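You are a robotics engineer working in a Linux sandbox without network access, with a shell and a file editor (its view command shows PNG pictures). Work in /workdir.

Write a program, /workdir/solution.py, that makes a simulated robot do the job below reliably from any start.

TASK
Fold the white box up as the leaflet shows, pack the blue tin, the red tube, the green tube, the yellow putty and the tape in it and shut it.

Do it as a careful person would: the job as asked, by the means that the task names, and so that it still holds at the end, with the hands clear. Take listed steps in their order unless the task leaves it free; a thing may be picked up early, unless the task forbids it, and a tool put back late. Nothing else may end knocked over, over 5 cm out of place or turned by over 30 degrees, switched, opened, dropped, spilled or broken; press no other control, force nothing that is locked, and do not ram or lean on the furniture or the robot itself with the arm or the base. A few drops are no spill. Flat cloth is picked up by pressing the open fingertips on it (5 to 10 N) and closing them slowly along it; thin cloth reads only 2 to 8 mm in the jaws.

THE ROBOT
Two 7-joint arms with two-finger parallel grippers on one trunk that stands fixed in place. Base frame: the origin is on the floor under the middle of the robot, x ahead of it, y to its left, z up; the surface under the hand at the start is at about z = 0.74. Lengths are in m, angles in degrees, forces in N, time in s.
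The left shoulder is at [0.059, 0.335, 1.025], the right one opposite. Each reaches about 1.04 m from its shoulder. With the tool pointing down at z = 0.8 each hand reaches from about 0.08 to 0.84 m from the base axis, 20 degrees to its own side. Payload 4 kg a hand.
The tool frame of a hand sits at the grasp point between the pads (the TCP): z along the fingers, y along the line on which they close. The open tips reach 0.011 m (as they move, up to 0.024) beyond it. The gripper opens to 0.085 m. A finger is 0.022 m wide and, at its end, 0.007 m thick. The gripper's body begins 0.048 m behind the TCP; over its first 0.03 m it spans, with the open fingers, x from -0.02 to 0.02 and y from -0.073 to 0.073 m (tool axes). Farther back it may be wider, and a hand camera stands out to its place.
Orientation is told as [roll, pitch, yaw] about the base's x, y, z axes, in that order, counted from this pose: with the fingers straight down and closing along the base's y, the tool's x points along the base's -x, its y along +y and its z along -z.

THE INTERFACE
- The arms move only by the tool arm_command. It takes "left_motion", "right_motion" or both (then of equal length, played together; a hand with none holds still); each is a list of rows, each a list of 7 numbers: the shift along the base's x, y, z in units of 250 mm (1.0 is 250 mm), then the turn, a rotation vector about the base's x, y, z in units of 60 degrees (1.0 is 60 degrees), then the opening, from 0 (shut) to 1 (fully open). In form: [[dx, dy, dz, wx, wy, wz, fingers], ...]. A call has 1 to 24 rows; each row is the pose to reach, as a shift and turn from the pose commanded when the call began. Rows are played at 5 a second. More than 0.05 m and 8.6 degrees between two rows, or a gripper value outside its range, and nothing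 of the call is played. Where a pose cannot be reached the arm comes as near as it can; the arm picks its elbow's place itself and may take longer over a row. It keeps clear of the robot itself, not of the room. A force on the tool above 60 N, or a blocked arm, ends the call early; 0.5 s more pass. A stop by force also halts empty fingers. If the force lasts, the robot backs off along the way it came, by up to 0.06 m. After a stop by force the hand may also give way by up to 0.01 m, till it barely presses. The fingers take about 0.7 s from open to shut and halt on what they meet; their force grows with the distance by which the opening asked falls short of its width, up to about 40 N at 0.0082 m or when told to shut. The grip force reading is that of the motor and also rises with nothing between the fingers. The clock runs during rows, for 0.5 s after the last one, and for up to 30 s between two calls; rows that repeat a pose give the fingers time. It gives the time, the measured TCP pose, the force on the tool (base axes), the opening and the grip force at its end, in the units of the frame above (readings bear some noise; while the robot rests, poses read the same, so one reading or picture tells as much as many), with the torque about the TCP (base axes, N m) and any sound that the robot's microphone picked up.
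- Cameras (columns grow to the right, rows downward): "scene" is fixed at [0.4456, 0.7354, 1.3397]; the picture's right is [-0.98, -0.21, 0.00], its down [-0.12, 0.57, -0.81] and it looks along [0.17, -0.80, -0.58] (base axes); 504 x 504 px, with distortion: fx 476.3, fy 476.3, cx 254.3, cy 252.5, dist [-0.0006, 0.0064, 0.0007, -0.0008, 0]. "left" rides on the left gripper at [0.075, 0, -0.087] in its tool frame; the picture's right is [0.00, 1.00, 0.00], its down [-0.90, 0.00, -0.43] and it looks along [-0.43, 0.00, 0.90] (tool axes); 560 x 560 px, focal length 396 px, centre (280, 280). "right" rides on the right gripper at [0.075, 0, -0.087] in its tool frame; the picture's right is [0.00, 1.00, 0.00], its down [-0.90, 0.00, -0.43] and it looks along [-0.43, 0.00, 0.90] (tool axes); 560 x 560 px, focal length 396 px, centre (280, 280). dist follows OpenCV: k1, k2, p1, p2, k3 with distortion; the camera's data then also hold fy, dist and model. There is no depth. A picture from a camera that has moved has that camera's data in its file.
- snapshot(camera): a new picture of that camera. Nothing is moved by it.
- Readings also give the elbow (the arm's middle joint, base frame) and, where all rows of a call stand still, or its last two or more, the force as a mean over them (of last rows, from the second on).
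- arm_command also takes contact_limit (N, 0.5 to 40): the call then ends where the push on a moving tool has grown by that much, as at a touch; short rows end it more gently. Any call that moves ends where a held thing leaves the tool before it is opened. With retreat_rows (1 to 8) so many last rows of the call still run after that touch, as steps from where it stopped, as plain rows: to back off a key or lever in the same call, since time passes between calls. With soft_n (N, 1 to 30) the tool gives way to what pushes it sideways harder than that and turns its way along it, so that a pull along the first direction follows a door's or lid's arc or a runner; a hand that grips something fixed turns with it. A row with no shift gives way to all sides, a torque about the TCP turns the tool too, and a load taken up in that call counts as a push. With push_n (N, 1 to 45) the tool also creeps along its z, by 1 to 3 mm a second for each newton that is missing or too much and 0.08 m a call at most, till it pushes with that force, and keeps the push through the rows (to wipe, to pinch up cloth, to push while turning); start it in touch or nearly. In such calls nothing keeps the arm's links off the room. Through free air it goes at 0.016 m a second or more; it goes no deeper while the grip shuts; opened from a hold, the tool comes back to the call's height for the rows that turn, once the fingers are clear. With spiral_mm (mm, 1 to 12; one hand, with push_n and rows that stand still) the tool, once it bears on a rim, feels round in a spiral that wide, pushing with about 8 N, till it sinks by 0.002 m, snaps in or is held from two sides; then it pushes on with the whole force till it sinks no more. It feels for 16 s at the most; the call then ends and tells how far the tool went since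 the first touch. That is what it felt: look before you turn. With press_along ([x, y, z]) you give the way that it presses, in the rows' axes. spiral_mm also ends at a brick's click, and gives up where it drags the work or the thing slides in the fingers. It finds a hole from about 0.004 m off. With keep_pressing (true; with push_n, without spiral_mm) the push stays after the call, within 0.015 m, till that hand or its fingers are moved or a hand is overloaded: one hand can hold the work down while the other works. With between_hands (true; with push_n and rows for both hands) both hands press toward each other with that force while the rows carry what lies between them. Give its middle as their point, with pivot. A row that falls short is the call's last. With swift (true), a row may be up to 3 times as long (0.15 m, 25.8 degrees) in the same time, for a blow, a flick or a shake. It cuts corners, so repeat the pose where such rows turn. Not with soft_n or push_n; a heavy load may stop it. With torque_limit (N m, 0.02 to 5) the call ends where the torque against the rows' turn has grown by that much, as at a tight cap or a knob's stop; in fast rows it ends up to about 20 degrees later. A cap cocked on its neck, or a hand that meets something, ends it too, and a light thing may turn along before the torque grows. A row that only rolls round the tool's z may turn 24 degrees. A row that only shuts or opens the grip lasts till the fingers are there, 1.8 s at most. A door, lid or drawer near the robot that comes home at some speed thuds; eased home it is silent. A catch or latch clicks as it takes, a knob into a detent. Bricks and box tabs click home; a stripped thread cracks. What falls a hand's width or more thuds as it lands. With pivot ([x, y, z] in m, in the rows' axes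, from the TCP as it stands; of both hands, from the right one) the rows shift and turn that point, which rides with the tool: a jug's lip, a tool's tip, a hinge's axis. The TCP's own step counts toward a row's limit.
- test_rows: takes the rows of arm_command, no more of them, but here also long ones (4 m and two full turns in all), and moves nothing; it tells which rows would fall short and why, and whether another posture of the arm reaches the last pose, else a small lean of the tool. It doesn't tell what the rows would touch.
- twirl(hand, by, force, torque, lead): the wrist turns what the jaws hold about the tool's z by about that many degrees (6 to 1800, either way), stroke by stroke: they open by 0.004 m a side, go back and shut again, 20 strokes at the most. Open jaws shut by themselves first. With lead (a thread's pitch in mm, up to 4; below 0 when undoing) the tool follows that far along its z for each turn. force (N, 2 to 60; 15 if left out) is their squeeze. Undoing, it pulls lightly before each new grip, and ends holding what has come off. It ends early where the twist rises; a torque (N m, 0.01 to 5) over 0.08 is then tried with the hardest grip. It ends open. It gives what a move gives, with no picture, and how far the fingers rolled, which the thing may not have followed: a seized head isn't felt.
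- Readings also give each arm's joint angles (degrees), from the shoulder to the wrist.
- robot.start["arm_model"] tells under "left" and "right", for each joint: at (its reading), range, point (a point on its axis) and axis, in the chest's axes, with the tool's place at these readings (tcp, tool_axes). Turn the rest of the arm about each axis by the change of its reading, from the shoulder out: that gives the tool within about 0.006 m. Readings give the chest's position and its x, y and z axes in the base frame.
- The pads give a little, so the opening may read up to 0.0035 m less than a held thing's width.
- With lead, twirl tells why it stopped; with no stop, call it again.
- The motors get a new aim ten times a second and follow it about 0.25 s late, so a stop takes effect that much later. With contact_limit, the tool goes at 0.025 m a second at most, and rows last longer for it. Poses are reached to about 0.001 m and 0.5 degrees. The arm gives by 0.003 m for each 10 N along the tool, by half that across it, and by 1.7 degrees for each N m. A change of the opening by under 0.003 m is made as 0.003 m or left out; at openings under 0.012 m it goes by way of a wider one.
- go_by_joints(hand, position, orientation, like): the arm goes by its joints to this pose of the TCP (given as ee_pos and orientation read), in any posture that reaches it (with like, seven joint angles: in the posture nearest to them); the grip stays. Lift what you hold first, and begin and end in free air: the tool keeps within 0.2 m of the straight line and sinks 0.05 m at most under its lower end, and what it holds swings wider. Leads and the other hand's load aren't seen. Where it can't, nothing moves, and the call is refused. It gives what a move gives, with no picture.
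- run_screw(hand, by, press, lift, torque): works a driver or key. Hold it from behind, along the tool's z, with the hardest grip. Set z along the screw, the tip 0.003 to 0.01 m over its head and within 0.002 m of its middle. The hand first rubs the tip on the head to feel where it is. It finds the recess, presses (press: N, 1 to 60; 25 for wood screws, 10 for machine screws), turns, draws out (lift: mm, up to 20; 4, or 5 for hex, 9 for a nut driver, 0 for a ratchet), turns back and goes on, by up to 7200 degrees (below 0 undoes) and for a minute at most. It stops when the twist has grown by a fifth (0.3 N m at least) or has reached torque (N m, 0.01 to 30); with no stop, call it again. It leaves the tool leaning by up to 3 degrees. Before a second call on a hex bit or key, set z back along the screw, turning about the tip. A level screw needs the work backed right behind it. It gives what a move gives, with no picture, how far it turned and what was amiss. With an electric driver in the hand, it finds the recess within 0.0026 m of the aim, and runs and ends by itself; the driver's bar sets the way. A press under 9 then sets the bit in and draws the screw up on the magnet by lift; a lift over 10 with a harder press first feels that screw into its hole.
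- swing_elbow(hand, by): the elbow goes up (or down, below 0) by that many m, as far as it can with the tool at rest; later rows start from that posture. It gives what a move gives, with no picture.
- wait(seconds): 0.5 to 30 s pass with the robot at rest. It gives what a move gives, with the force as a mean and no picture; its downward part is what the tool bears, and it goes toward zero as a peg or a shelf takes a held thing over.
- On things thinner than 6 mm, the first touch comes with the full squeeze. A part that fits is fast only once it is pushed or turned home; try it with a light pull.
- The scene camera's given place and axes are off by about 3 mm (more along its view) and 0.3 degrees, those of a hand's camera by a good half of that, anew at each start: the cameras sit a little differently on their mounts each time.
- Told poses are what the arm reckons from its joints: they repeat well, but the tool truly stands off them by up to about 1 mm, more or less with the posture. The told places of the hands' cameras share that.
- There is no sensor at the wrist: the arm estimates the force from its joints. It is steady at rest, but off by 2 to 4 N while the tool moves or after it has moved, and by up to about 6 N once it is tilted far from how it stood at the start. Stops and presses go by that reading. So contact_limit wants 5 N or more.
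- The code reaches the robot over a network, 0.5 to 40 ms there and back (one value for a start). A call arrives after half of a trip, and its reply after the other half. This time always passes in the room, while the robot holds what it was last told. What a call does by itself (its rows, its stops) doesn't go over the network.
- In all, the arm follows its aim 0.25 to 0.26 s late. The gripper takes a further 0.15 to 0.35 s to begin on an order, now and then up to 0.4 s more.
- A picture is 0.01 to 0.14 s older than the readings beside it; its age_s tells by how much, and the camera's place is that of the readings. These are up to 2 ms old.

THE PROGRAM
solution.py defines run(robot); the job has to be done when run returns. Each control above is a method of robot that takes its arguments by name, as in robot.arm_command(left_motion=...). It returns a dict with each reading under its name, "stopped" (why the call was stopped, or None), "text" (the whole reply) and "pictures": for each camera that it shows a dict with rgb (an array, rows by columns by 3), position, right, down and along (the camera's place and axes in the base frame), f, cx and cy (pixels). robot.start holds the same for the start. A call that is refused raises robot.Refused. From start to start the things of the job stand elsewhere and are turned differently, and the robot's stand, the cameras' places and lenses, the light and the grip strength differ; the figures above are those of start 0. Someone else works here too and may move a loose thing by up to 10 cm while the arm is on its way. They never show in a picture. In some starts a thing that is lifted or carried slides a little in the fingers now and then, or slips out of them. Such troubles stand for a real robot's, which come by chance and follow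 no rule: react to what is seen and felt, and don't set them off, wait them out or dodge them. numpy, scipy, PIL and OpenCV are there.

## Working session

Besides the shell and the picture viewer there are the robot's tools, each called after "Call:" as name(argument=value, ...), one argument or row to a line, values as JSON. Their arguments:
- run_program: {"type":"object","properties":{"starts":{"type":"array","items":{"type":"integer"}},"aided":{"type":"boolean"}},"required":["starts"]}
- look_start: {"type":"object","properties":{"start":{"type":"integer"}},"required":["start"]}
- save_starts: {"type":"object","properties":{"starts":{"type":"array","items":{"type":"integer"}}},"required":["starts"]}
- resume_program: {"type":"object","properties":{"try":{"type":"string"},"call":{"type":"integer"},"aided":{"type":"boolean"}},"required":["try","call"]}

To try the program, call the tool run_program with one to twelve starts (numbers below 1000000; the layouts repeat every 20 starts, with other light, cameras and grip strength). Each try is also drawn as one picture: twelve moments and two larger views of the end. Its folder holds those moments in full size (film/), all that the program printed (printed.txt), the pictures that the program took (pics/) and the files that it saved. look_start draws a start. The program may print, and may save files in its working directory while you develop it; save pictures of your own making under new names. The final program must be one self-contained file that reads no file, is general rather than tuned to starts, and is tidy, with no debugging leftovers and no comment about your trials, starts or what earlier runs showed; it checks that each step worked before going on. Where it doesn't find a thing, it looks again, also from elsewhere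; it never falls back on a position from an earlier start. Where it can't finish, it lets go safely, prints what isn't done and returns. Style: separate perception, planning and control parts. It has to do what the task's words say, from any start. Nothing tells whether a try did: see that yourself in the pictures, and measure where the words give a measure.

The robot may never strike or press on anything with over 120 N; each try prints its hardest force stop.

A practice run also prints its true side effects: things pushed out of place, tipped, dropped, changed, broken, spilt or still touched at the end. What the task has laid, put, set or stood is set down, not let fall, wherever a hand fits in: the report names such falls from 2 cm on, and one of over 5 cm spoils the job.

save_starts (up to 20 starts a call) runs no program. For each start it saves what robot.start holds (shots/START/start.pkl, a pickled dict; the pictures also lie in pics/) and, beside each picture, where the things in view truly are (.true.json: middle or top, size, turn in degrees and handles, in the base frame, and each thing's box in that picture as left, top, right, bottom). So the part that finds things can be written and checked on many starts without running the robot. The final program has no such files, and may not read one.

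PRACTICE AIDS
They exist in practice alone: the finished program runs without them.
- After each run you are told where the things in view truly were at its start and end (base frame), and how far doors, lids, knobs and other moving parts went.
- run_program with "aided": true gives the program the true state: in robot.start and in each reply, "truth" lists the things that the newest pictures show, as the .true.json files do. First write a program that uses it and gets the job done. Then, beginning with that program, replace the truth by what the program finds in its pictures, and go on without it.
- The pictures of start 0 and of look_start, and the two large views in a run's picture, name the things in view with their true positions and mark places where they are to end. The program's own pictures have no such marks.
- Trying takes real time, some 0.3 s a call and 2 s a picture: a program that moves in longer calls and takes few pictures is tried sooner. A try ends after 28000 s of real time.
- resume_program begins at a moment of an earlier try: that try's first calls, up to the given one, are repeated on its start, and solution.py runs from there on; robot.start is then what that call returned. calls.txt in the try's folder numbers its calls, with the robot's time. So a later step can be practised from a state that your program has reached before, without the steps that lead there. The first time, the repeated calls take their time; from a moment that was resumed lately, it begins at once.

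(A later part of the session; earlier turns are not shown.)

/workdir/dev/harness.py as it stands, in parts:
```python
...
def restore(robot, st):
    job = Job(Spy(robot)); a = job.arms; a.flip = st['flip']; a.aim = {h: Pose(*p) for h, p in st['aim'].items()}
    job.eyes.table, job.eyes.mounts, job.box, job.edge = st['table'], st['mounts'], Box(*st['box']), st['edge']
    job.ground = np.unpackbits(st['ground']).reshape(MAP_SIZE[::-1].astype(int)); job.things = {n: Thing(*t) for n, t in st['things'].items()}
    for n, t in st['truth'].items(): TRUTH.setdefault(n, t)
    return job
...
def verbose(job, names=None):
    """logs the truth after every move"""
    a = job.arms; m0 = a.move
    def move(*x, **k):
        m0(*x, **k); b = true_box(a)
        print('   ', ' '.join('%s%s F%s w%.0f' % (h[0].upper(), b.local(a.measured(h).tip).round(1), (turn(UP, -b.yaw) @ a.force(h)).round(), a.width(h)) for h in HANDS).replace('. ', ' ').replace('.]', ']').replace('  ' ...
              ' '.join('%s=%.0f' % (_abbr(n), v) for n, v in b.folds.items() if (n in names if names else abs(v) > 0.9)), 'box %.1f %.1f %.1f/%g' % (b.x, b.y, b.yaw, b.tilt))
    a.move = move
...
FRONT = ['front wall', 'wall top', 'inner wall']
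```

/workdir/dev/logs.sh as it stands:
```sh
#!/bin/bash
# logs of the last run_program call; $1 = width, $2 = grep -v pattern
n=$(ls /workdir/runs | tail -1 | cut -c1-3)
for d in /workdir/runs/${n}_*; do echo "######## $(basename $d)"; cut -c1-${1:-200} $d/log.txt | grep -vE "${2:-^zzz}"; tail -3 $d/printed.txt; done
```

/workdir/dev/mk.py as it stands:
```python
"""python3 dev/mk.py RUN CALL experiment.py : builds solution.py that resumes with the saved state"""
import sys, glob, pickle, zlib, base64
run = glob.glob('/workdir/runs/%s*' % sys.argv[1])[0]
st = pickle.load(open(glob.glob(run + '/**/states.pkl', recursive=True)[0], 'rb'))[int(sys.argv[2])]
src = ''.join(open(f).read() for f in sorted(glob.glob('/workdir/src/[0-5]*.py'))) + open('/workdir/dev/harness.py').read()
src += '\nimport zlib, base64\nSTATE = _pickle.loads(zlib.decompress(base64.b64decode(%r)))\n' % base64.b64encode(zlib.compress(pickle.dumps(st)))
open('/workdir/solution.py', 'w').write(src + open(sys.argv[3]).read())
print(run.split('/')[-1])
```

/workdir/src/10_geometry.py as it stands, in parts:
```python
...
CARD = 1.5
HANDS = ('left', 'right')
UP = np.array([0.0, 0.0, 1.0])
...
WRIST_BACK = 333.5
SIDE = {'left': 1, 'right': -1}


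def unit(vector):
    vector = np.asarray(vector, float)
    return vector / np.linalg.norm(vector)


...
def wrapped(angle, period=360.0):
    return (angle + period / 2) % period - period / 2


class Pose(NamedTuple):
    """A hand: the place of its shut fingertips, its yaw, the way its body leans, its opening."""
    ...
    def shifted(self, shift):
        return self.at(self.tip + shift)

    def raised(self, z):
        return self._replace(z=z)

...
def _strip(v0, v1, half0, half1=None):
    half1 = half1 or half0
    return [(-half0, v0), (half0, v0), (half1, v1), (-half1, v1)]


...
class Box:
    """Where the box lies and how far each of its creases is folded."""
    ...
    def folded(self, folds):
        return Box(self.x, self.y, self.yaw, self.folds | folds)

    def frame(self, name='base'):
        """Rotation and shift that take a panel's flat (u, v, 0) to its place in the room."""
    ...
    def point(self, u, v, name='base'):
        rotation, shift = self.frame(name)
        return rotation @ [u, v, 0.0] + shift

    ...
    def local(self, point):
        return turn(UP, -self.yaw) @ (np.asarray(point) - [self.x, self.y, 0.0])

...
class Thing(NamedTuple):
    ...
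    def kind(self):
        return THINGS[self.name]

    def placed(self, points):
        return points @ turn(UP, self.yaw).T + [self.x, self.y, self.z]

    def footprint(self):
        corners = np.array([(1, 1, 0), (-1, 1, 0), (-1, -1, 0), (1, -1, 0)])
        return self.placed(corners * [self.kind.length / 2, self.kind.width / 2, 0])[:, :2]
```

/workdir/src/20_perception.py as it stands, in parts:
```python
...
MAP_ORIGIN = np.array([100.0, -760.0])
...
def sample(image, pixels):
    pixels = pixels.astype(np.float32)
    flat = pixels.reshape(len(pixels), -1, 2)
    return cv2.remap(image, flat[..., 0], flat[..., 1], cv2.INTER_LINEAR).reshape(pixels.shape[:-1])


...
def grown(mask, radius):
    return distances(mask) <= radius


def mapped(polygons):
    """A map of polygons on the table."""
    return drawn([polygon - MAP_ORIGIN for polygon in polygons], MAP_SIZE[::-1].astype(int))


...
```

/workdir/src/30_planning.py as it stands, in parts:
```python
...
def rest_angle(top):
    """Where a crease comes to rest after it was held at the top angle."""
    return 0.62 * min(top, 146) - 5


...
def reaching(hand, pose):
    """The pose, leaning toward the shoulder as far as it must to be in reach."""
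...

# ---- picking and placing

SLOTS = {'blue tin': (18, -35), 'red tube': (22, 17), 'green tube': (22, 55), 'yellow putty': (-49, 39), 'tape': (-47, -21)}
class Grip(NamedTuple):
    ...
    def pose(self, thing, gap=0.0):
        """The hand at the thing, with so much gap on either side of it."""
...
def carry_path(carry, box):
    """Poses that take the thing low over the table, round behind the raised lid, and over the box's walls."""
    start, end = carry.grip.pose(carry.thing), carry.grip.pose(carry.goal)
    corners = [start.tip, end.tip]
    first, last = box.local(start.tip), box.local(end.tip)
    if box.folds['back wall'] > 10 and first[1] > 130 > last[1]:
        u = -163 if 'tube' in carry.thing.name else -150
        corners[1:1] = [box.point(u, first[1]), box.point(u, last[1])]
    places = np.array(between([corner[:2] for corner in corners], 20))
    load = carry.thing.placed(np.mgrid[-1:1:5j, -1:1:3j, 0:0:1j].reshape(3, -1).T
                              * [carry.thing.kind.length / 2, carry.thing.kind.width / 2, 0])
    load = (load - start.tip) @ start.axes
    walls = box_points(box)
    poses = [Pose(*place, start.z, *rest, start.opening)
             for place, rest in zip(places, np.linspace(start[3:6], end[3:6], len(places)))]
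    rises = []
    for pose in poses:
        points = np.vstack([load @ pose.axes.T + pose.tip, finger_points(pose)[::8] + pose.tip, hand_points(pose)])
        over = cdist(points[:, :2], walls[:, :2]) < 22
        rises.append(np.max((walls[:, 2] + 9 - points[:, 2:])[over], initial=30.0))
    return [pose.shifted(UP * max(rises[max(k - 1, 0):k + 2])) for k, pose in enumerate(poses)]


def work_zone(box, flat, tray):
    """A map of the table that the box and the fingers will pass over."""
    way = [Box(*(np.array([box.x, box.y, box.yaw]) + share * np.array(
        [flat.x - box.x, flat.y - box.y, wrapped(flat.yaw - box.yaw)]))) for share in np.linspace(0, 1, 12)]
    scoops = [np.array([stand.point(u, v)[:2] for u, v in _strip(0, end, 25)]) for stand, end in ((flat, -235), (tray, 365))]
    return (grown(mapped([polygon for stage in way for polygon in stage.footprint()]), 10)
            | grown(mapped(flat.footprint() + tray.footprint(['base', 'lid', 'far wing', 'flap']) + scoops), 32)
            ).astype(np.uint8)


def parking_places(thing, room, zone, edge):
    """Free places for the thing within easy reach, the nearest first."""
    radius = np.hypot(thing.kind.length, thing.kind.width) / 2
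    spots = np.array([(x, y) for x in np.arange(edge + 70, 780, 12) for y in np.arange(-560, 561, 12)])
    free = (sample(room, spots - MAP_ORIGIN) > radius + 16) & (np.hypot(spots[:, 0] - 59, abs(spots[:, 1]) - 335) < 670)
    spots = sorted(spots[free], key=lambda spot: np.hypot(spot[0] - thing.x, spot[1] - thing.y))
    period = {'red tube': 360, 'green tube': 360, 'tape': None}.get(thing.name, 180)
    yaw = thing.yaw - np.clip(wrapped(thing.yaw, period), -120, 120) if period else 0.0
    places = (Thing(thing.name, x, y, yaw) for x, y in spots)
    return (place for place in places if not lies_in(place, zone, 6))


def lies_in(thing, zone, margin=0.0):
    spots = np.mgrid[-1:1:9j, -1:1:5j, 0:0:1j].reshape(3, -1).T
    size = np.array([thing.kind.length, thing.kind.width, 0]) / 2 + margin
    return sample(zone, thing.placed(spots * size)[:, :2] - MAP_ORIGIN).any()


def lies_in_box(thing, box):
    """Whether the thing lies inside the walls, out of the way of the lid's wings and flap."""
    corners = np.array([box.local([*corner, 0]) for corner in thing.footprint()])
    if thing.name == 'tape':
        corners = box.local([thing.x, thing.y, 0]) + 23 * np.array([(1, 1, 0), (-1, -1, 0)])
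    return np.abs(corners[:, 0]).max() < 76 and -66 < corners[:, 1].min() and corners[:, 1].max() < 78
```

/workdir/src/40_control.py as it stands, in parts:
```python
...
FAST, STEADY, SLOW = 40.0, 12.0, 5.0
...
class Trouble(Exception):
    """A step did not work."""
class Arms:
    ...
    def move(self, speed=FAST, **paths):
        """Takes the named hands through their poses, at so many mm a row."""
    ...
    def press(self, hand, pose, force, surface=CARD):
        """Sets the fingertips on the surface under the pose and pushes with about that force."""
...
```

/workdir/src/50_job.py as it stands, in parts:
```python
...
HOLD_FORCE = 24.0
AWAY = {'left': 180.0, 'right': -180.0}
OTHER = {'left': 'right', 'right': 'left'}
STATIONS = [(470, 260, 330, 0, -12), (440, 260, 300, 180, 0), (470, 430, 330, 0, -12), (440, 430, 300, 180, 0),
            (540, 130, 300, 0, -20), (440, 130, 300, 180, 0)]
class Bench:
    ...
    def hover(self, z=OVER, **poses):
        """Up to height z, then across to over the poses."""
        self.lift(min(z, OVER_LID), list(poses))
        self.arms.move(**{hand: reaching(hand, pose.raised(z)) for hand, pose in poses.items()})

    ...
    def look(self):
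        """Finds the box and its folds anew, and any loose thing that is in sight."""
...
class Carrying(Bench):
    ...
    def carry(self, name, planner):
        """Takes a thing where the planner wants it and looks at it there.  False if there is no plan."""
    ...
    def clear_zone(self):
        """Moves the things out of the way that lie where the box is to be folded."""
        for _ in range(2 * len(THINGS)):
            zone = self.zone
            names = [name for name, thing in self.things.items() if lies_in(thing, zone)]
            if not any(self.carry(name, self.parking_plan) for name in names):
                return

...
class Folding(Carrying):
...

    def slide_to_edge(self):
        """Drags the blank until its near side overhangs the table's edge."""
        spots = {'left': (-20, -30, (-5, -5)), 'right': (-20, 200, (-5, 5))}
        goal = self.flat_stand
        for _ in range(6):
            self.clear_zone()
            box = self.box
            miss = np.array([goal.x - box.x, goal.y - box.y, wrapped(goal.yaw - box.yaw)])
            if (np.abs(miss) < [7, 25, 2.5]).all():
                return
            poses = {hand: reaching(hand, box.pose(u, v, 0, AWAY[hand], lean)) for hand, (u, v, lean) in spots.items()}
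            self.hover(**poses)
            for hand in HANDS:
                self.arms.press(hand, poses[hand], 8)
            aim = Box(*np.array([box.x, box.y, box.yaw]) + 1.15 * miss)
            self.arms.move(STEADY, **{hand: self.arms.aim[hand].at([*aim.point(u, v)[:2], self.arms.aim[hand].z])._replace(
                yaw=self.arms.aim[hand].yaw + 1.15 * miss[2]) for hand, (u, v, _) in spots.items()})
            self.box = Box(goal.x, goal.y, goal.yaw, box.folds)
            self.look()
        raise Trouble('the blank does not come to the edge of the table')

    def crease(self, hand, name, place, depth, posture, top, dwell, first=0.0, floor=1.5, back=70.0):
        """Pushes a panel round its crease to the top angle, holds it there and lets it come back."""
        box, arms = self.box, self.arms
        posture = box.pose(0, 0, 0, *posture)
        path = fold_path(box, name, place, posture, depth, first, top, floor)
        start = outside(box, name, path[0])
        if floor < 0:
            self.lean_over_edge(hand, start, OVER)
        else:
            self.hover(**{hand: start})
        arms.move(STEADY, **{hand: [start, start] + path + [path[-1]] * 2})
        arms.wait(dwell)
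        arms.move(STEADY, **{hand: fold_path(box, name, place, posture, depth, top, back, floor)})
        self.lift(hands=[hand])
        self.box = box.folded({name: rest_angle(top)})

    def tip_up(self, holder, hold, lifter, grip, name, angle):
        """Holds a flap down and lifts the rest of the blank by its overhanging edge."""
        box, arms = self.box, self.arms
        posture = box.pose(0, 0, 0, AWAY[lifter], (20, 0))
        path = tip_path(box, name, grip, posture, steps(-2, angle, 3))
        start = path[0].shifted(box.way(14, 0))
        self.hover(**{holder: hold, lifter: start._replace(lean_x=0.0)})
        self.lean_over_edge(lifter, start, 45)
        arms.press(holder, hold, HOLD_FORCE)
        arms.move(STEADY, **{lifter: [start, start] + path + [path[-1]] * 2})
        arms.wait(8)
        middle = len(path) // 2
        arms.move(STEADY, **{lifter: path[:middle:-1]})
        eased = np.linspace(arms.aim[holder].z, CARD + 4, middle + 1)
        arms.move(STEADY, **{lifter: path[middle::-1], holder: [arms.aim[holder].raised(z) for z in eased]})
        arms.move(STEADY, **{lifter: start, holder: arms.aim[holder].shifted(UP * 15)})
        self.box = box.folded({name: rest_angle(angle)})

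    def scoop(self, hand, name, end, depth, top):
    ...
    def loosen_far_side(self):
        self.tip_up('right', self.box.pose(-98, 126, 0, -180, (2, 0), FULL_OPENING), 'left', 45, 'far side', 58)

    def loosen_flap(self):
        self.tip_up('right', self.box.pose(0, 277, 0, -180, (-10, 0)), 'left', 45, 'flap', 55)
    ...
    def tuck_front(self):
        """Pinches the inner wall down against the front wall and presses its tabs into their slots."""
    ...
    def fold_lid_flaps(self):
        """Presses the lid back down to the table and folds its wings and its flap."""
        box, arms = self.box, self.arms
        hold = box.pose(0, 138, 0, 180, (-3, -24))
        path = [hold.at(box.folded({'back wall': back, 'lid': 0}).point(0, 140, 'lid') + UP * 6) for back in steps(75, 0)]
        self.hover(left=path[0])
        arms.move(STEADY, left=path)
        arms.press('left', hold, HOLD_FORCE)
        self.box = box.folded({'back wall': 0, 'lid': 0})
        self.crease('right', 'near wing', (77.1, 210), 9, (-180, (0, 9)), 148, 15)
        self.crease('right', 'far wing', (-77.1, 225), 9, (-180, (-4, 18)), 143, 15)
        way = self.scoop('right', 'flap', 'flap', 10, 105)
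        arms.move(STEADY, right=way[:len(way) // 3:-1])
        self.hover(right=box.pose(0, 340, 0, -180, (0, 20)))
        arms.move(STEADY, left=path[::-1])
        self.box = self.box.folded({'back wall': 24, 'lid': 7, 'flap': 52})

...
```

Call:
run_program(
  starts=[0],
  aided=true,
)

```text
start 0: the program ran to its end; ended at 135 s after 109 calls; force stops 0; side effects: kit box inner is still touched; kit box flap is still touched; picture: runs/039_start0/film.png
truly, at the start (base frame, m): white box middle [0.667, 0.048, 0.741], turned 143.0 degrees; blue tin middle [0.655, 0.324, 0.749], turned -92.0 degrees; white box inside top [0.666, 0.046, 0.742], turned 143.0 degrees; red tube middle [0.53, 0.303, 0.748], turned -18.0 degrees; green tube middle [0.503, -0.265, 0.748], turned -8.0 degrees; yellow putty middle [0.624, -0.333, 0.748], turned -124.0 degrees; tape middle [0.665, -0.253, 0.749], turned 2.0 degrees; white box lid flap middle [0.493, -0.18, 0.741], turned to 0.0 degrees (shut 90.0, open 0.0); white box right side middle [0.583, 0.112, 0.741], turned to -0.0 degrees (shut 90.0, open 0.0); white box right front ear middle [0.645, 0.192, 0.741], turned to -0.0 degrees (shut 90.0, open 0.0); white box lid middle [0.548, -0.108, 0.741], turned to 0.0 degrees (shut 90.0, open 0.0); white box left lid wing middle [0.622, -0.169, 0.741], turned to 0.0 degrees (shut 90.0, open 0.0); white box right back ear middle [0.523, 0.032, 0.741], turned to 0.0 degrees (shut 90.0, open 0.0); white box right lid wing middle [0.47, -0.052, 0.741], turned to 0.0 degrees (shut 90.0, open 0.0); white box back wall middle [0.606, -0.032, 0.741], turned to -0.0 degrees (shut 90.0, open 0.0); white box left back ear middle [0.69, -0.095, 0.741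], turned to 0.0 degrees (shut 90.0, open 0.0)
truly, at the end (base frame, m): white box middle [0.543, 0.08, 0.741], turned 141.0 degrees; blue tin middle [0.655, 0.324, 0.749], turned -92.0 degrees; white box inside top [0.542, 0.079, 0.742], turned 141.0 degrees; red tube middle [0.53, 0.303, 0.748], turned -18.0 degrees; green tube middle [0.506, -0.356, 0.748], turned 0.0 degrees; yellow putty middle [0.624, -0.333, 0.748], turned -124.0 degrees; tape middle [0.674, -0.248, 0.749], turned -21.0 degrees; white box left front ear middle [0.689, 0.094, 0.741], turned to 0.0 degrees (shut 90.0, open 0.0); white box lid flap middle [0.364, -0.144, 0.741], turned to 0.2 degrees (shut 90.0, open 0.0); white box inner wall middle [0.639, 0.2, 0.741], turned to 0.0 degrees (shut 90.0, open 0.0); white box left lid wing middle [0.494, -0.135, 0.741], turned to 0.4 degrees (shut 90.0, open 0.0); white box wall top middle [0.622, 0.179, 0.741], turned to 0.0 degrees (shut 90.0, open 0.0); white box front wall middle [0.605, 0.158, 0.741], turned to -0.0 degrees (shut 90.0, open 0.0); white box lid middle [0.421, -0.073, 0.741], turned to 0.0 degrees (shut 90.0, open 0.0); white box left side middle [0.626, 0.014, 0.741], turned to 0.2 degrees (shut 90.0, open 0.0); white box left back ear middle [0.563, -0.063, 0.741], turned to 0.2 degrees (shut 90.0, open 0.0)
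truly, parts that move: white box lid flap turns from 90 (shut) to 0 (open) degrees: 0 at the start, 0 to 0.2 on the way, 0.2 at the end; white box right side turns from 90 (shut) to 0 (open) degrees: -0 at the start, -0 to 0.2 on the way, 0.2 at the end; white box right front ear turns from 90 (shut) to 0 (open) degrees: -0 at the start, -0 to -0 on the way, -0 at the end; white box lid turns from 90 (shut) to 0 (open) degrees: 0 at the start, 0 to 0 on the way, 0 at the end; white box left lid wing turns from 90 (shut) to 0 (open) degrees: 0 at the start, 0 to 0.4 on the way, 0.4 at the end; white box right back ear turns from 90 (shut) to 0 (open) degrees: 0 at the start, 0 to 0 on the way, 0 at the end; white box right lid wing turns from 90 (shut) to 0 (open) degrees: 0 at the start, 0 to 0.3 on the way, 0.3 at the end; white box back wall turns from 90 (shut) to 0 (open) degrees: -0 at the start, -0 to -0 on the way, -0 at the end
```

```bash
cd /workdir; dev/logs.sh 230
```

```text
######## 039_start0
  survey flip 1.0 box [666.5  47.6 142.7] err [-0.  -0.1 -0.1] edge 398.6
    b 655 324 -92 z9 err 0.5 -0.1 -1 | r 530 303 -18 z8 err -1.0 -0.1 1 | g 503 -265 -8 z8 err -0.4 0.3 0 | y 624 -333 -124 z8 err -0.5 0.3 -0 | t 665 -253 2 z9 err -0.8 1.5 0
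    close right green tube 503 -265 -8 z8 err -1.0 0.3 -0
    carry green tube right turn 180 lean [0. 0.] gap 12 to [ 504.6 -356.     0. ] call 26
    width 22.9
    close right green tube 506 -356 0 z8 err -1.2 0.7 0
    close right tape 665 -253 2 z9 err 0.0 0.2 0
    carry tape right turn 180 lean [0. 0.] gap 12 to [ 672.6 -248.     0. ] call 42
    width 42.8
    close right tape 674 -248 -21 z9 err -0.4 0.6 0
pressed 8 12 -5 l [700.8  59.3   2.5] F[-2.8 -0.4  7.2] r [ 560.8 -123.4    2.5] F[-0.2 -0.2  6.8] box 666.9 47.4 142.7
    l [689.3  59.1   2.4] F[ 2.2 -0.8  6.3] r [ 550.3 -123.3    2.8] F[ 2.6 -0.5  4.4] box 660.9 47.6 142.5
    l [675.3  59.    2.6] F[ 2.9 -2.3  4.4] r [ 535.4 -123.5    2.8] F[ 2.7 -1.3  5.7] box 651.4 47.6 142.3
pressed 20 12 -5 l [684.7  58.7   2.2] F[-5.7  1.9 15.3] r [ 543.6 -122.9    2.2] F[-5.4 -1.5 19.2] box 649.8 47.5 142.6
    l [676.9  59.3   2.1] F[ 4.6 -0.1 12.2] r [ 537.9 -122.6    2.4] F[ 6.4 -1.7 13.8] box 646.1 47.7 142.2
    l [662.7  59.    2.1] F[ 2.9 -1.3 12.3] r [ 523.5 -121.8    2.3] F[ 5.9 -2.4 14.4] box 636.1 48.0 142.0
pressed 8 3 -5 l [666.5  59.3   3. ] F[-2.8  1.6  6.2] r [ 524.4 -121.3    2.7] F[-0.9 -1.8  6.1] box 631.6 48.3 142.5
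    l [655.3  59.9   3.1] F[ 1.  -0.4  5.2] r [ 514.  -121.7    2.7] F[ 2.7 -1.3  5.8] box 625.8 48.2 142.1
    l [641.2  59.9   3.2] F[1.2 0.3 4.9] r [ 499.4 -121.5    2.9] F[-0.1 -2.4  3.4] box 616.2 48.3 141.8
pressed 3 12 0 l [650.   59.4   2.3] F[-1.3  0.5  3.1] r [ 507.5 -120.8    1.7] F[-0.2 -2.   5.5] box 614.7 48.1 142.1
    l [636.7  59.5   2.6] F[ 0.5 -0.3  3.9] r [ 494.8 -121.3    2.1] F[2.4 0.  7.1] box 608.2 47.8 141.7
    l [622.8  59.5   2.4] F[1.3 0.1 3.5] r [ 480.5 -121.2    2.1] F[1.5 0.7 2.8] box 600.2 48.1 141.8
pressed 8 12 15 l [633.7  58.5   4.9] F[-3.3  0.   7.7] r [ 491.3 -121.     4.4] F[-2.9 -2.6  9.8] box 599.2 47.7 141.8
    l [622.7  59.8   5.3] F[ 1.4 -1.1  6.5] r [ 481.2 -120.4    4.5] F[ 4.2 -1.1 10.5] box 592.9 47.9 141.4
    l [609.1  59.4   5.1] F[ 0.8 -0.6  5.6] r [ 466.8 -120.1    4.7] F[ 3.2 -0.4  9.7] box 582.7 48.0 141.2
edge l [751.8 103.6   1.1] F[-0.4 -1.1  3.7] r [ 473.4 -231.1   -0.5] F[-2.  -1.6  4.9] box 580.8 47.2 141.2
    l [737.  115.5   1.3] F[ 0.2 -3.4  2.8] r [ 457.5 -217.7   -0.5] F[ 2.1 -1.5  2.8] box 573.8 53.7 141.1
    l [720.6 128.5   1.2] F[ 1.3 -2.   4.6] r [ 441.6 -205.5   -0.4] F[ 1.1 -2.2  2.8] box 558.4 66.9 141.2
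    l [705.3 140.3   1.1] F[-0.7 -3.2  3.5] r [ 427.3 -193.5   -0.4] F[ 0.9 -4.4  3.7] box 543.9 79.7 141.4
```

```bash
cd /workdir; python3 - <<'E'
p='/workdir/src/30_planning.py'; s=open(p).read()
s=s.replace('''# ---- picking and placing
''','''# ---- sliding the blank

CORNERS = {'left': (-89, -146), 'right': (-80.5, 278)}
DRAG_SPOTS = {'left': (-10, -100), 'right': (-10, 225)}


def on_the_way(box, goal, share):
    return Box(box.x + share * (goal.x - box.x), box.y + share * (goal.y - box.y),
               box.yaw + share * wrapped(goal.yaw - box.yaw), box.folds)


def plan_slide(box, goal):
    """The next stage on the blank's way, and for each hand the height of what it bears on and its path.

    A hand pushes in a corner of the far edge if its end of the blank is to come nearer.  Else it
    drags that end by friction, and then the blank lags behind the finger.
    """
    shifts = {hand: goal.point(*spot) - box.point(*spot) for hand, spot in DRAG_SPOTS.items()}
    inward, along = on_the_way(box, goal, 0.5).frame()[0].T[:2]
    dragging = [hand for hand, shift in shifts.items() if shift @ inward < 0.4 * abs(shift @ along) - 3]
    stage = on_the_way(box, goal, min([1.0] + [100 / np.linalg.norm(shifts[hand]) for hand in dragging]))
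    plan = {}
    for hand in HANDS:
        u, v = DRAG_SPOTS[hand] if hand in dragging else CORNERS[hand]
        shift = stage.point(u, v) - box.point(u, v)
        slip = 0.4 * shift + 6 * unit(shift) if hand in dragging else box.way(5, 0)
        first = -slip / 2 if hand in dragging else -slip
        path = [on_the_way(box, stage, share).pose(u, v, 0, AWAY[hand]).shifted(first + share * slip)
                for share in np.linspace(0, 1, 7)]
        lean = max((reaching(hand, pose)[4:6] for pose in path), key=np.linalg.norm)
        plan[hand] = CARD if hand in dragging else 0.0, [Pose(*pose[:4], *lean) for pose in path]
    return stage, plan


# ---- picking and placing
''')
old=s[s.index('def work_zone'):s.index('def parking_places')]
s=s.replace(old,'''def work_zone(box, flat, tray):
    """A map of the table that the box and the fingers will pass over."""
    way = [cv2.convexHull(np.vstack(on_the_way(box, flat, share).footprint()).astype(np.float32))[:, 0]
           for share in np.linspace(0, 1, 12)]
    scoops = [np.array([stand.point(u, v)[:2] for u, v in _strip(0, end, 25)]) for stand, end in ((flat, -235), (tray, 365))]
    folding = flat.footprint() + tray.footprint(['base', 'lid', 'far wing', 'flap']) + scoops
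    return (grown(mapped(way), 8) | grown(mapped(folding), 32)).astype(np.uint8)


''')
s=s.replace('''    spots = np.mgrid[-1:1:9j, -1:1:5j, 0:0:1j].reshape(3, -1).T
    size = np.array([thing.kind.length, thing.kind.width, 0]) / 2 + margin
    return sample(zone, thing.placed(spots * size)[:, :2] - MAP_ORIGIN).any()''','''    return sample(zone, thing.underside(margin)[:, :2] - MAP_ORIGIN).any()''')
s=s.replace('''    load = carry.thing.placed(np.mgrid[-1:1:5j, -1:1:3j, 0:0:1j].reshape(3, -1).T
                              * [carry.thing.kind.length / 2, carry.thing.kind.width / 2, 0])
    load = (load - start.tip) @ start.axes''','''    load = (carry.thing.underside() - start.tip) @ start.axes''')
s=s.replace('''    corners = np.array([box.local([*corner, 0]) for corner in thing.footprint()])
    if thing.name == 'tape':
        corners = box.local([thing.x, thing.y, 0]) + 23 * np.array([(1, 1, 0), (-1, -1, 0)])
    return np.abs(corners[:, 0]).max() < 76 and -66 < corners[:, 1].min() and corners[:, 1].max() < 78''','''    u, v, _ = np.array([box.local(point) for point in thing.underside()]).T
    return np.abs(u).max() < 76 and -66 < v.min() and v.max() < 78''')
s=s.replace("if not lies_in(place, zone, 6))","if not lies_in(place, zone, 10))")
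open(p,'w').write(s)
p='/workdir/src/10_geometry.py'; s=open(p).read()
s=s.replace("SIDE = {'left': 1, 'right': -1}\n","SIDE = {'left': 1, 'right': -1}\nAWAY = {'left': 180.0, 'right': -180.0}\nOTHER = {'left': 'right', 'right': 'left'}\n")
old=s[s.index('''    def footprint(self):
        corners'''):]
s=s.replace(old,'''    def underside(self, margin=0.0):
        """Points all over the thing's underside."""
        spots = np.mgrid[-1:1:7j, -1:1:5j, 0:0:1j].reshape(3, -1).T
        if self.name == 'tape':
            spots /= np.maximum(np.linalg.norm(spots, axis=1, keepdims=True), 1)
        return self.placed(spots * (np.array([self.kind.length, self.kind.width, 0]) / 2 + margin))

    def footprint(self):
        return cv2.convexHull(self.underside()[:, :2].astype(np.float32))[:, 0]


''')
open(p,'w').write(s)
p='/workdir/src/50_job.py'; s=open(p).read()
s=s.replace("AWAY = {'left': 180.0, 'right': -180.0}\nOTHER = {'left': 'right', 'right': 'left'}\n","")
old=s[s.index('    def slide_to_edge'):s.index('    def crease(')]
s=s.replace(old,'''    def slide_to_edge(self):
        """Slides the blank until its near side overhangs the table's edge."""
        stand = self.flat_stand
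        for _ in range(9):
            self.clear_zone()
            box = self.box
            goal = Box(stand.x, np.clip(box.y, stand.y - 8, stand.y + 8), stand.yaw)
            if abs(box.y - stand.y) < 22 and all(abs(box.point(0, v)[0] - goal.x) < 7 for v in (-100, 200)):
                return
            stage, plan = plan_slide(box, goal)
            self.hover(**{hand: path[0] for hand, (_, path) in plan.items()})
            for hand, (surface, path) in plan.items():
                self.arms.press(hand, path[0], 8 if surface else 4, surface)
            self.arms.move(STEADY, **{hand: [pose.raised(self.arms.aim[hand].z) for pose in path]
                                      for hand, (_, path) in plan.items()})
            self.arms.move(SLOW, **{hand: self.arms.aim[hand].shifted(stage.way(0 if surface else -4, 0) + UP * 4)
                                    for hand, (surface, _) in plan.items()})
            self.box = stage
            self.look()
        raise Trouble('the blank does not come to the edge of the table')

''')
s=s.replace('''        arms.move(STEADY, left=path[::-1])
''','''        arms.move(STEADY, left=path[::-1] + [box.pose(0, 45, z, 180, (0, 10)) for z in (60, 6)])
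''')
s=s.replace('''        self.box = box.folded({name: rest_angle(angle)})
''','''        self.box = box.folded({name: 22})
''')
s=s.replace(''''left', 45, 'far side', 58)
''',''''left', 45, 'far side', 58)
        self.box = self.box.folded({'far wing': 22})
''')
open(p,'w').write(s)
E
cat > dev/e4.py <<'E'
def run(robot):
    job = restore(robot, STATE); verbose(job, FRONT)
    job.tuck_front()
E
python3 dev/mk.py 038_start2 259 dev/e4.py
```

```text
038_start2
```

Call:
resume_program(
  try="038_start2",
  call=259,
  aided=true,
)

```text
start 2: the program crashed; ended at 562 s after 21 calls; force stops 0; side effects: none; picture: runs/040_start2/film.png
truly, at the start (base frame, m): white box middle [0.392, -0.035, 0.741], turned -1.0 degrees; blue tin middle [0.469, 0.357, 0.749], turned -51.0 degrees; white box inside top [0.392, -0.034, 0.742], turned -1.0 degrees; red tube middle [0.319, 0.32, 0.748], turned 2.0 degrees; green tube middle [0.426, -0.308, 0.748], turned 13.0 degrees; yellow putty middle [0.531, -0.31, 0.748], turned 142.0 degrees; tape middle [0.615, -0.345, 0.749], turned 118.0 degrees; white box right back ear middle [0.498, 0.063, 0.741], turned to 0.0 degrees (shut 90.0, open 0.0); white box back wall middle [0.393, 0.065, 0.741], turned to -0.0 degrees (shut 90.0, open 0.0); white box right lid wing middle [0.49, 0.163, 0.741], turned to 0.0 degrees (shut 90.0, open 0.0); white box lid middle [0.394, 0.16, 0.741], turned to 0.0 degrees (shut 90.0, open 0.0); white box right front ear middle [0.496, -0.138, 0.741], turned to -0.0 degrees (shut 90.0, open 0.0); white box inner wall middle [0.39, -0.189, 0.741], turned to -0.0 degrees (shut 90.0, open 0.0); white box wall top middle [0.39, -0.162, 0.741], turned to -0.0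 degrees (shut 90.0, open 0.0); white box right side middle [0.498, -0.036, 0.741], turned to -0.0 degrees (shut 90.0, open 0.0); white box front wall middle [0.391, -0.135, 0.741], turned to -0.0 degrees (shut 90.0, open 0.0)
truly, at the end (base frame, m): white box middle [0.346, -0.066, 0.741], turned -3.0 degrees; blue tin middle [0.469, 0.357, 0.749], turned -51.0 degrees; white box inside top [0.346, -0.065, 0.743], turned -3.0 degrees; red tube middle [0.321, 0.357, 0.748], turned 0.0 degrees; tape middle [0.615, -0.345, 0.749], turned 118.0 degrees; white box right side middle [0.429, -0.071, 0.766], turned to 86.3 degrees (shut 90.0, open 0.0); white box right front ear middle [0.396, -0.145, 0.767], turned to 84.6 degrees (shut 90.0, open 0.0); white box inner wall middle [0.341, -0.155, 0.799], turned to 68.2 degrees (shut 90.0, open 0.0); white box front wall middle [0.341, -0.157, 0.76], turned to 50.8 degrees (shut 90.0, open 0.0); white box right back ear middle [0.407, 0.007, 0.767], turned to 82.0 degrees (shut 90.0, open 0.0); white box lid middle [0.358, 0.129, 0.741], turned to 0.0 degrees (shut 90.0, open 0.0); white box wall top middle [0.34, -0.173, 0.782], turned to 24.0 degrees (shut 90.0, open 0.0); white box left lid wing middle [0.265, 0.137, 0.752], turned to 34.3 degrees (shut 90.0, open 0.0); white box left front ear middle [0.289, -0.138, 0.766], turned to 85.8 degrees (shut 90.0, open 0.0); white box lid flap middle [0.363, 0.219, 0.747], turned to 15.5 degrees (shut 90.0, open 0.0); white box back wall middle [0.352, 0.034, 0.741], turned to -0.0 degrees (shut 90.0, open 0.0)
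truly, parts that move: white box right back ear turns from 90 (shut) to 0 (open) degrees: 0 at the start, -19 to 139.8 on the way, 82 at the end; white box back wall turns from 90 (shut) to 0 (open) degrees: -0 at the start, -1.8 to 1.5 on the way, -0 at the end; white box right lid wing turns from 90 (shut) to 0 (open) degrees: 0 at the start, 0 to 53.1 on the way, 22.7 at the end; white box lid turns from 90 (shut) to 0 (open) degrees: 0 at the start, -1.3 to 2.9 on the way, 0 at the end; white box right front ear turns from 90 (shut) to 0 (open) degrees: -0 at the start, -19 to 139 on the way, 84.6 at the end; white box inner wall turns from 90 (shut) to 0 (open) degrees: -0 at the start, -0 to 116.5 on the way, 68.2 at the end; white box wall top turns from 90 (shut) to 0 (open) degrees: -0 at the start, -4.3 to 47.8 on the way, 24 at the end; white box right side turns from 90 (shut) to 0 (open) degrees: -0 at the start, -0 to 144.1 on the way, 86.3 at the end
Traceback (most recent call last):
  File "solution.py", line 1664, in run
    job.tuck_front()
    ~~~~~~~~~~~~~~^^
  File "solution.py", line 1626, in g
    try: return f(self, *a, **k)
                ~^^^^^^^^^^^^^^^
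  File "solution.py", line 1360, in tuck_front
    self.hover(right=box.pose(20, 200, 0, -180))
    ~~~~~~~~~~^^^^^^^^^^^^^^^^^^^^^^^^^^^^^^^^^^
  File "solution.py", line 1048, in hover
    self.arms.move(**{hand: reaching(hand, pose.raised(z)) for hand, pose in poses.items()})
    ~~~~~~~~~~~~~~^^^^^^^^^^^^^^^^^^^^^^^^^^^^^^^^^^^^^^^^^^^^^^^^^^^^^^^^^^^^^^^^^^^^^^^^^^
  File "solution.py", line 1647, in move
    m0(*x, **k); b = true_box(a)
    ~~^^^^^^^^^
  File "solution.py", line 937, in move
    halted = self._play(rows[:count])
  File "solution.py", line 1500, in _play
    try: return _play0(self, rows, **options)
                ~~~~~~^^^^^^^^^^^^^^^^^^^^^^^
  File "solution.py", line 964, in _play
    raise Trouble(why or 'a pose is out of reach')
<run_path>.Trouble: a pose is out of reach
```

```bash
cd /workdir; dev/logs.sh 230
```

```text
######## 040_start2
== tuck_front call 0
    L[-40.9 -97.9 114.8] F[1 1 3] w32 R[-2.1 32.4 1.6] F[ 3 2 23] w0 FRONT=50 TOP=24 INNER=67 box 347.4 17.1 180.4/0
    L[-40.4 -71.6 61 ] F[ 3 -2 12] w36 R[-1.9 32.4 1.7] F[ 2 1 23] w0 FRONT=70 TOP=31 INNER=75 box 347.5 17.2 180.4/0
    L[-39.2 -60.4 53.4] F[ 6 -5 14] w38 R[-1.9 32.3 1.6] F[ 2 1 23] w0 FRONT=91 TOP=44 INNER=71 box 347.6 17.1 180.4/0
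    L[-41.8 -57.7 35.6] F[2 1 7] w32 R[-2 32.3 1.7] F[ 2 1 23] w0 FRONT=87 TOP=42 INNER=93 box 347.6 17.0 180.3/0
    L[-42.5 -58 33 ] F[ 4 8 21] w25 R[-2.2 32.3 1.6] F[ 2 1 22] w0 FRONT=87 TOP=41 INNER=98 box 347.7 17.1 180.3/0
    L[-42.5 -58.2 32.8] F[ 4 14 26] w25 R[-2.2 32.2 1.6] F[ 1 0 22] w0 FRONT=87 TOP=44 INNER=95 box 347.7 17.3 180.4/0
   !! stopped in row 7 (right hand): the held thing left the tool; the commanded pose is now the measured one
    L[-44.7 -27.3 20.4] F[0 1 4] w7 R[-1.4 76.7 74.6] F[-0 -2 -0] w0 FRONT=86 TOP=34 INNER=104 box 346.0 59.1 181.2/0
    L[-44.6 -26.5 20.3] F[1 1 4] w7 R[49.6 46.1 74.6] F[-0 -1 -1] w0 FRONT=86 TOP=34 INNER=103 box 345.9 59.6 181.3/0
    L[-45 -25.5 20.4] F[0 1 4] w7 R[ 48.7 -23.7 74.5] F[ 0 1 -0] w0 FRONT=86 TOP=33 INNER=103 box 345.5 60.6 181.4/0
    L[-45.5 -18.4 21.4] F[-0 0 3] w13 R[ 47.8 -19.2 74.5] F[ 0 1 -0] w0 FRONT=51 TOP=24 INNER=68 box 344.7 65.6 181.9/0
    L[-45.6 -18.4 21.5] F[-0 0 3] w13 R[ 47.3 -18.9 45.7] F[ 0 -0 1] w0 FRONT=51 TOP=24 INNER=68 box 344.7 65.6 181.9/0
    L[-46 -19.5 19.4] F[-0 1 2] w0 R[ 47.3 -19.1 46 ] F[ 0 -0 1] w0 FRONT=51 TOP=24 INNER=68 box 344.7 65.6 181.9/0
    L[-45.6 -18.2 21.5] F[-0 1 2] w13 R[ 47.3 -19 45.9] F[ 0 -0 1] w0 FRONT=51 TOP=24 INNER=68 box 344.7 65.6 181.9/0
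    L[-45.4 -19.8 20 ] F[-1 1 2] w0 R[ 47.3 -19 45.9] F[ 0 -0 1] w0 FRONT=51 TOP=24 INNER=68 box 344.7 65.6 181.9/0
    L[-45.5 -18.3 21.9] F[-0 1 2] w13 R[ 47.3 -19.1 45.9] F[ 0 -0 1] w0 FRONT=51 TOP=24 INNER=68 box 344.7 65.6 181.9/0
    L[-46.1 -19.2 19.8] F[ 0 -0 2] w0 R[ 47.3 -19 45.9] F[ 0 -0 1] w0 FRONT=51 TOP=24 INNER=68 box 344.7 65.6 181.9/0
    L[-45.5 -18.3 22 ] F[ 1 -0 2] w13 R[ 47.3 -19 45.9] F[ 0 -0 1] w0 FRONT=51 TOP=24 INNER=68 box 344.7 65.6 181.9/0
    L[-45.5 -18.3 22 ] F[1 0 2] w13 R[ 48.3 -20 74.5] F[ 1 1 -2] w0 FRONT=51 TOP=24 INNER=68 box 344.7 65.6 181.9/0
   !! left hand out of reach, approached as far as the arm can: row 7 (row 7: joint 3, 5 at its end (1 is at the shoulder); short by 0.039 m and 5.0 degrees)
  TROUBLE in tuck_front : a pose is out of reach call 20 {'left': array([389.8,  85.1,  22.4, 180.7,  22. ,   0.3,  12.5]), 'right': array([ 326.3, -149.6,   74.3, -179.5,   -4.2,    1.5,    0. ])}
  File "solution.py", line 964, in _play
    raise Trouble(why or 'a pose is out of reach')
<run_path>.Trouble: a pose is out of reach
```

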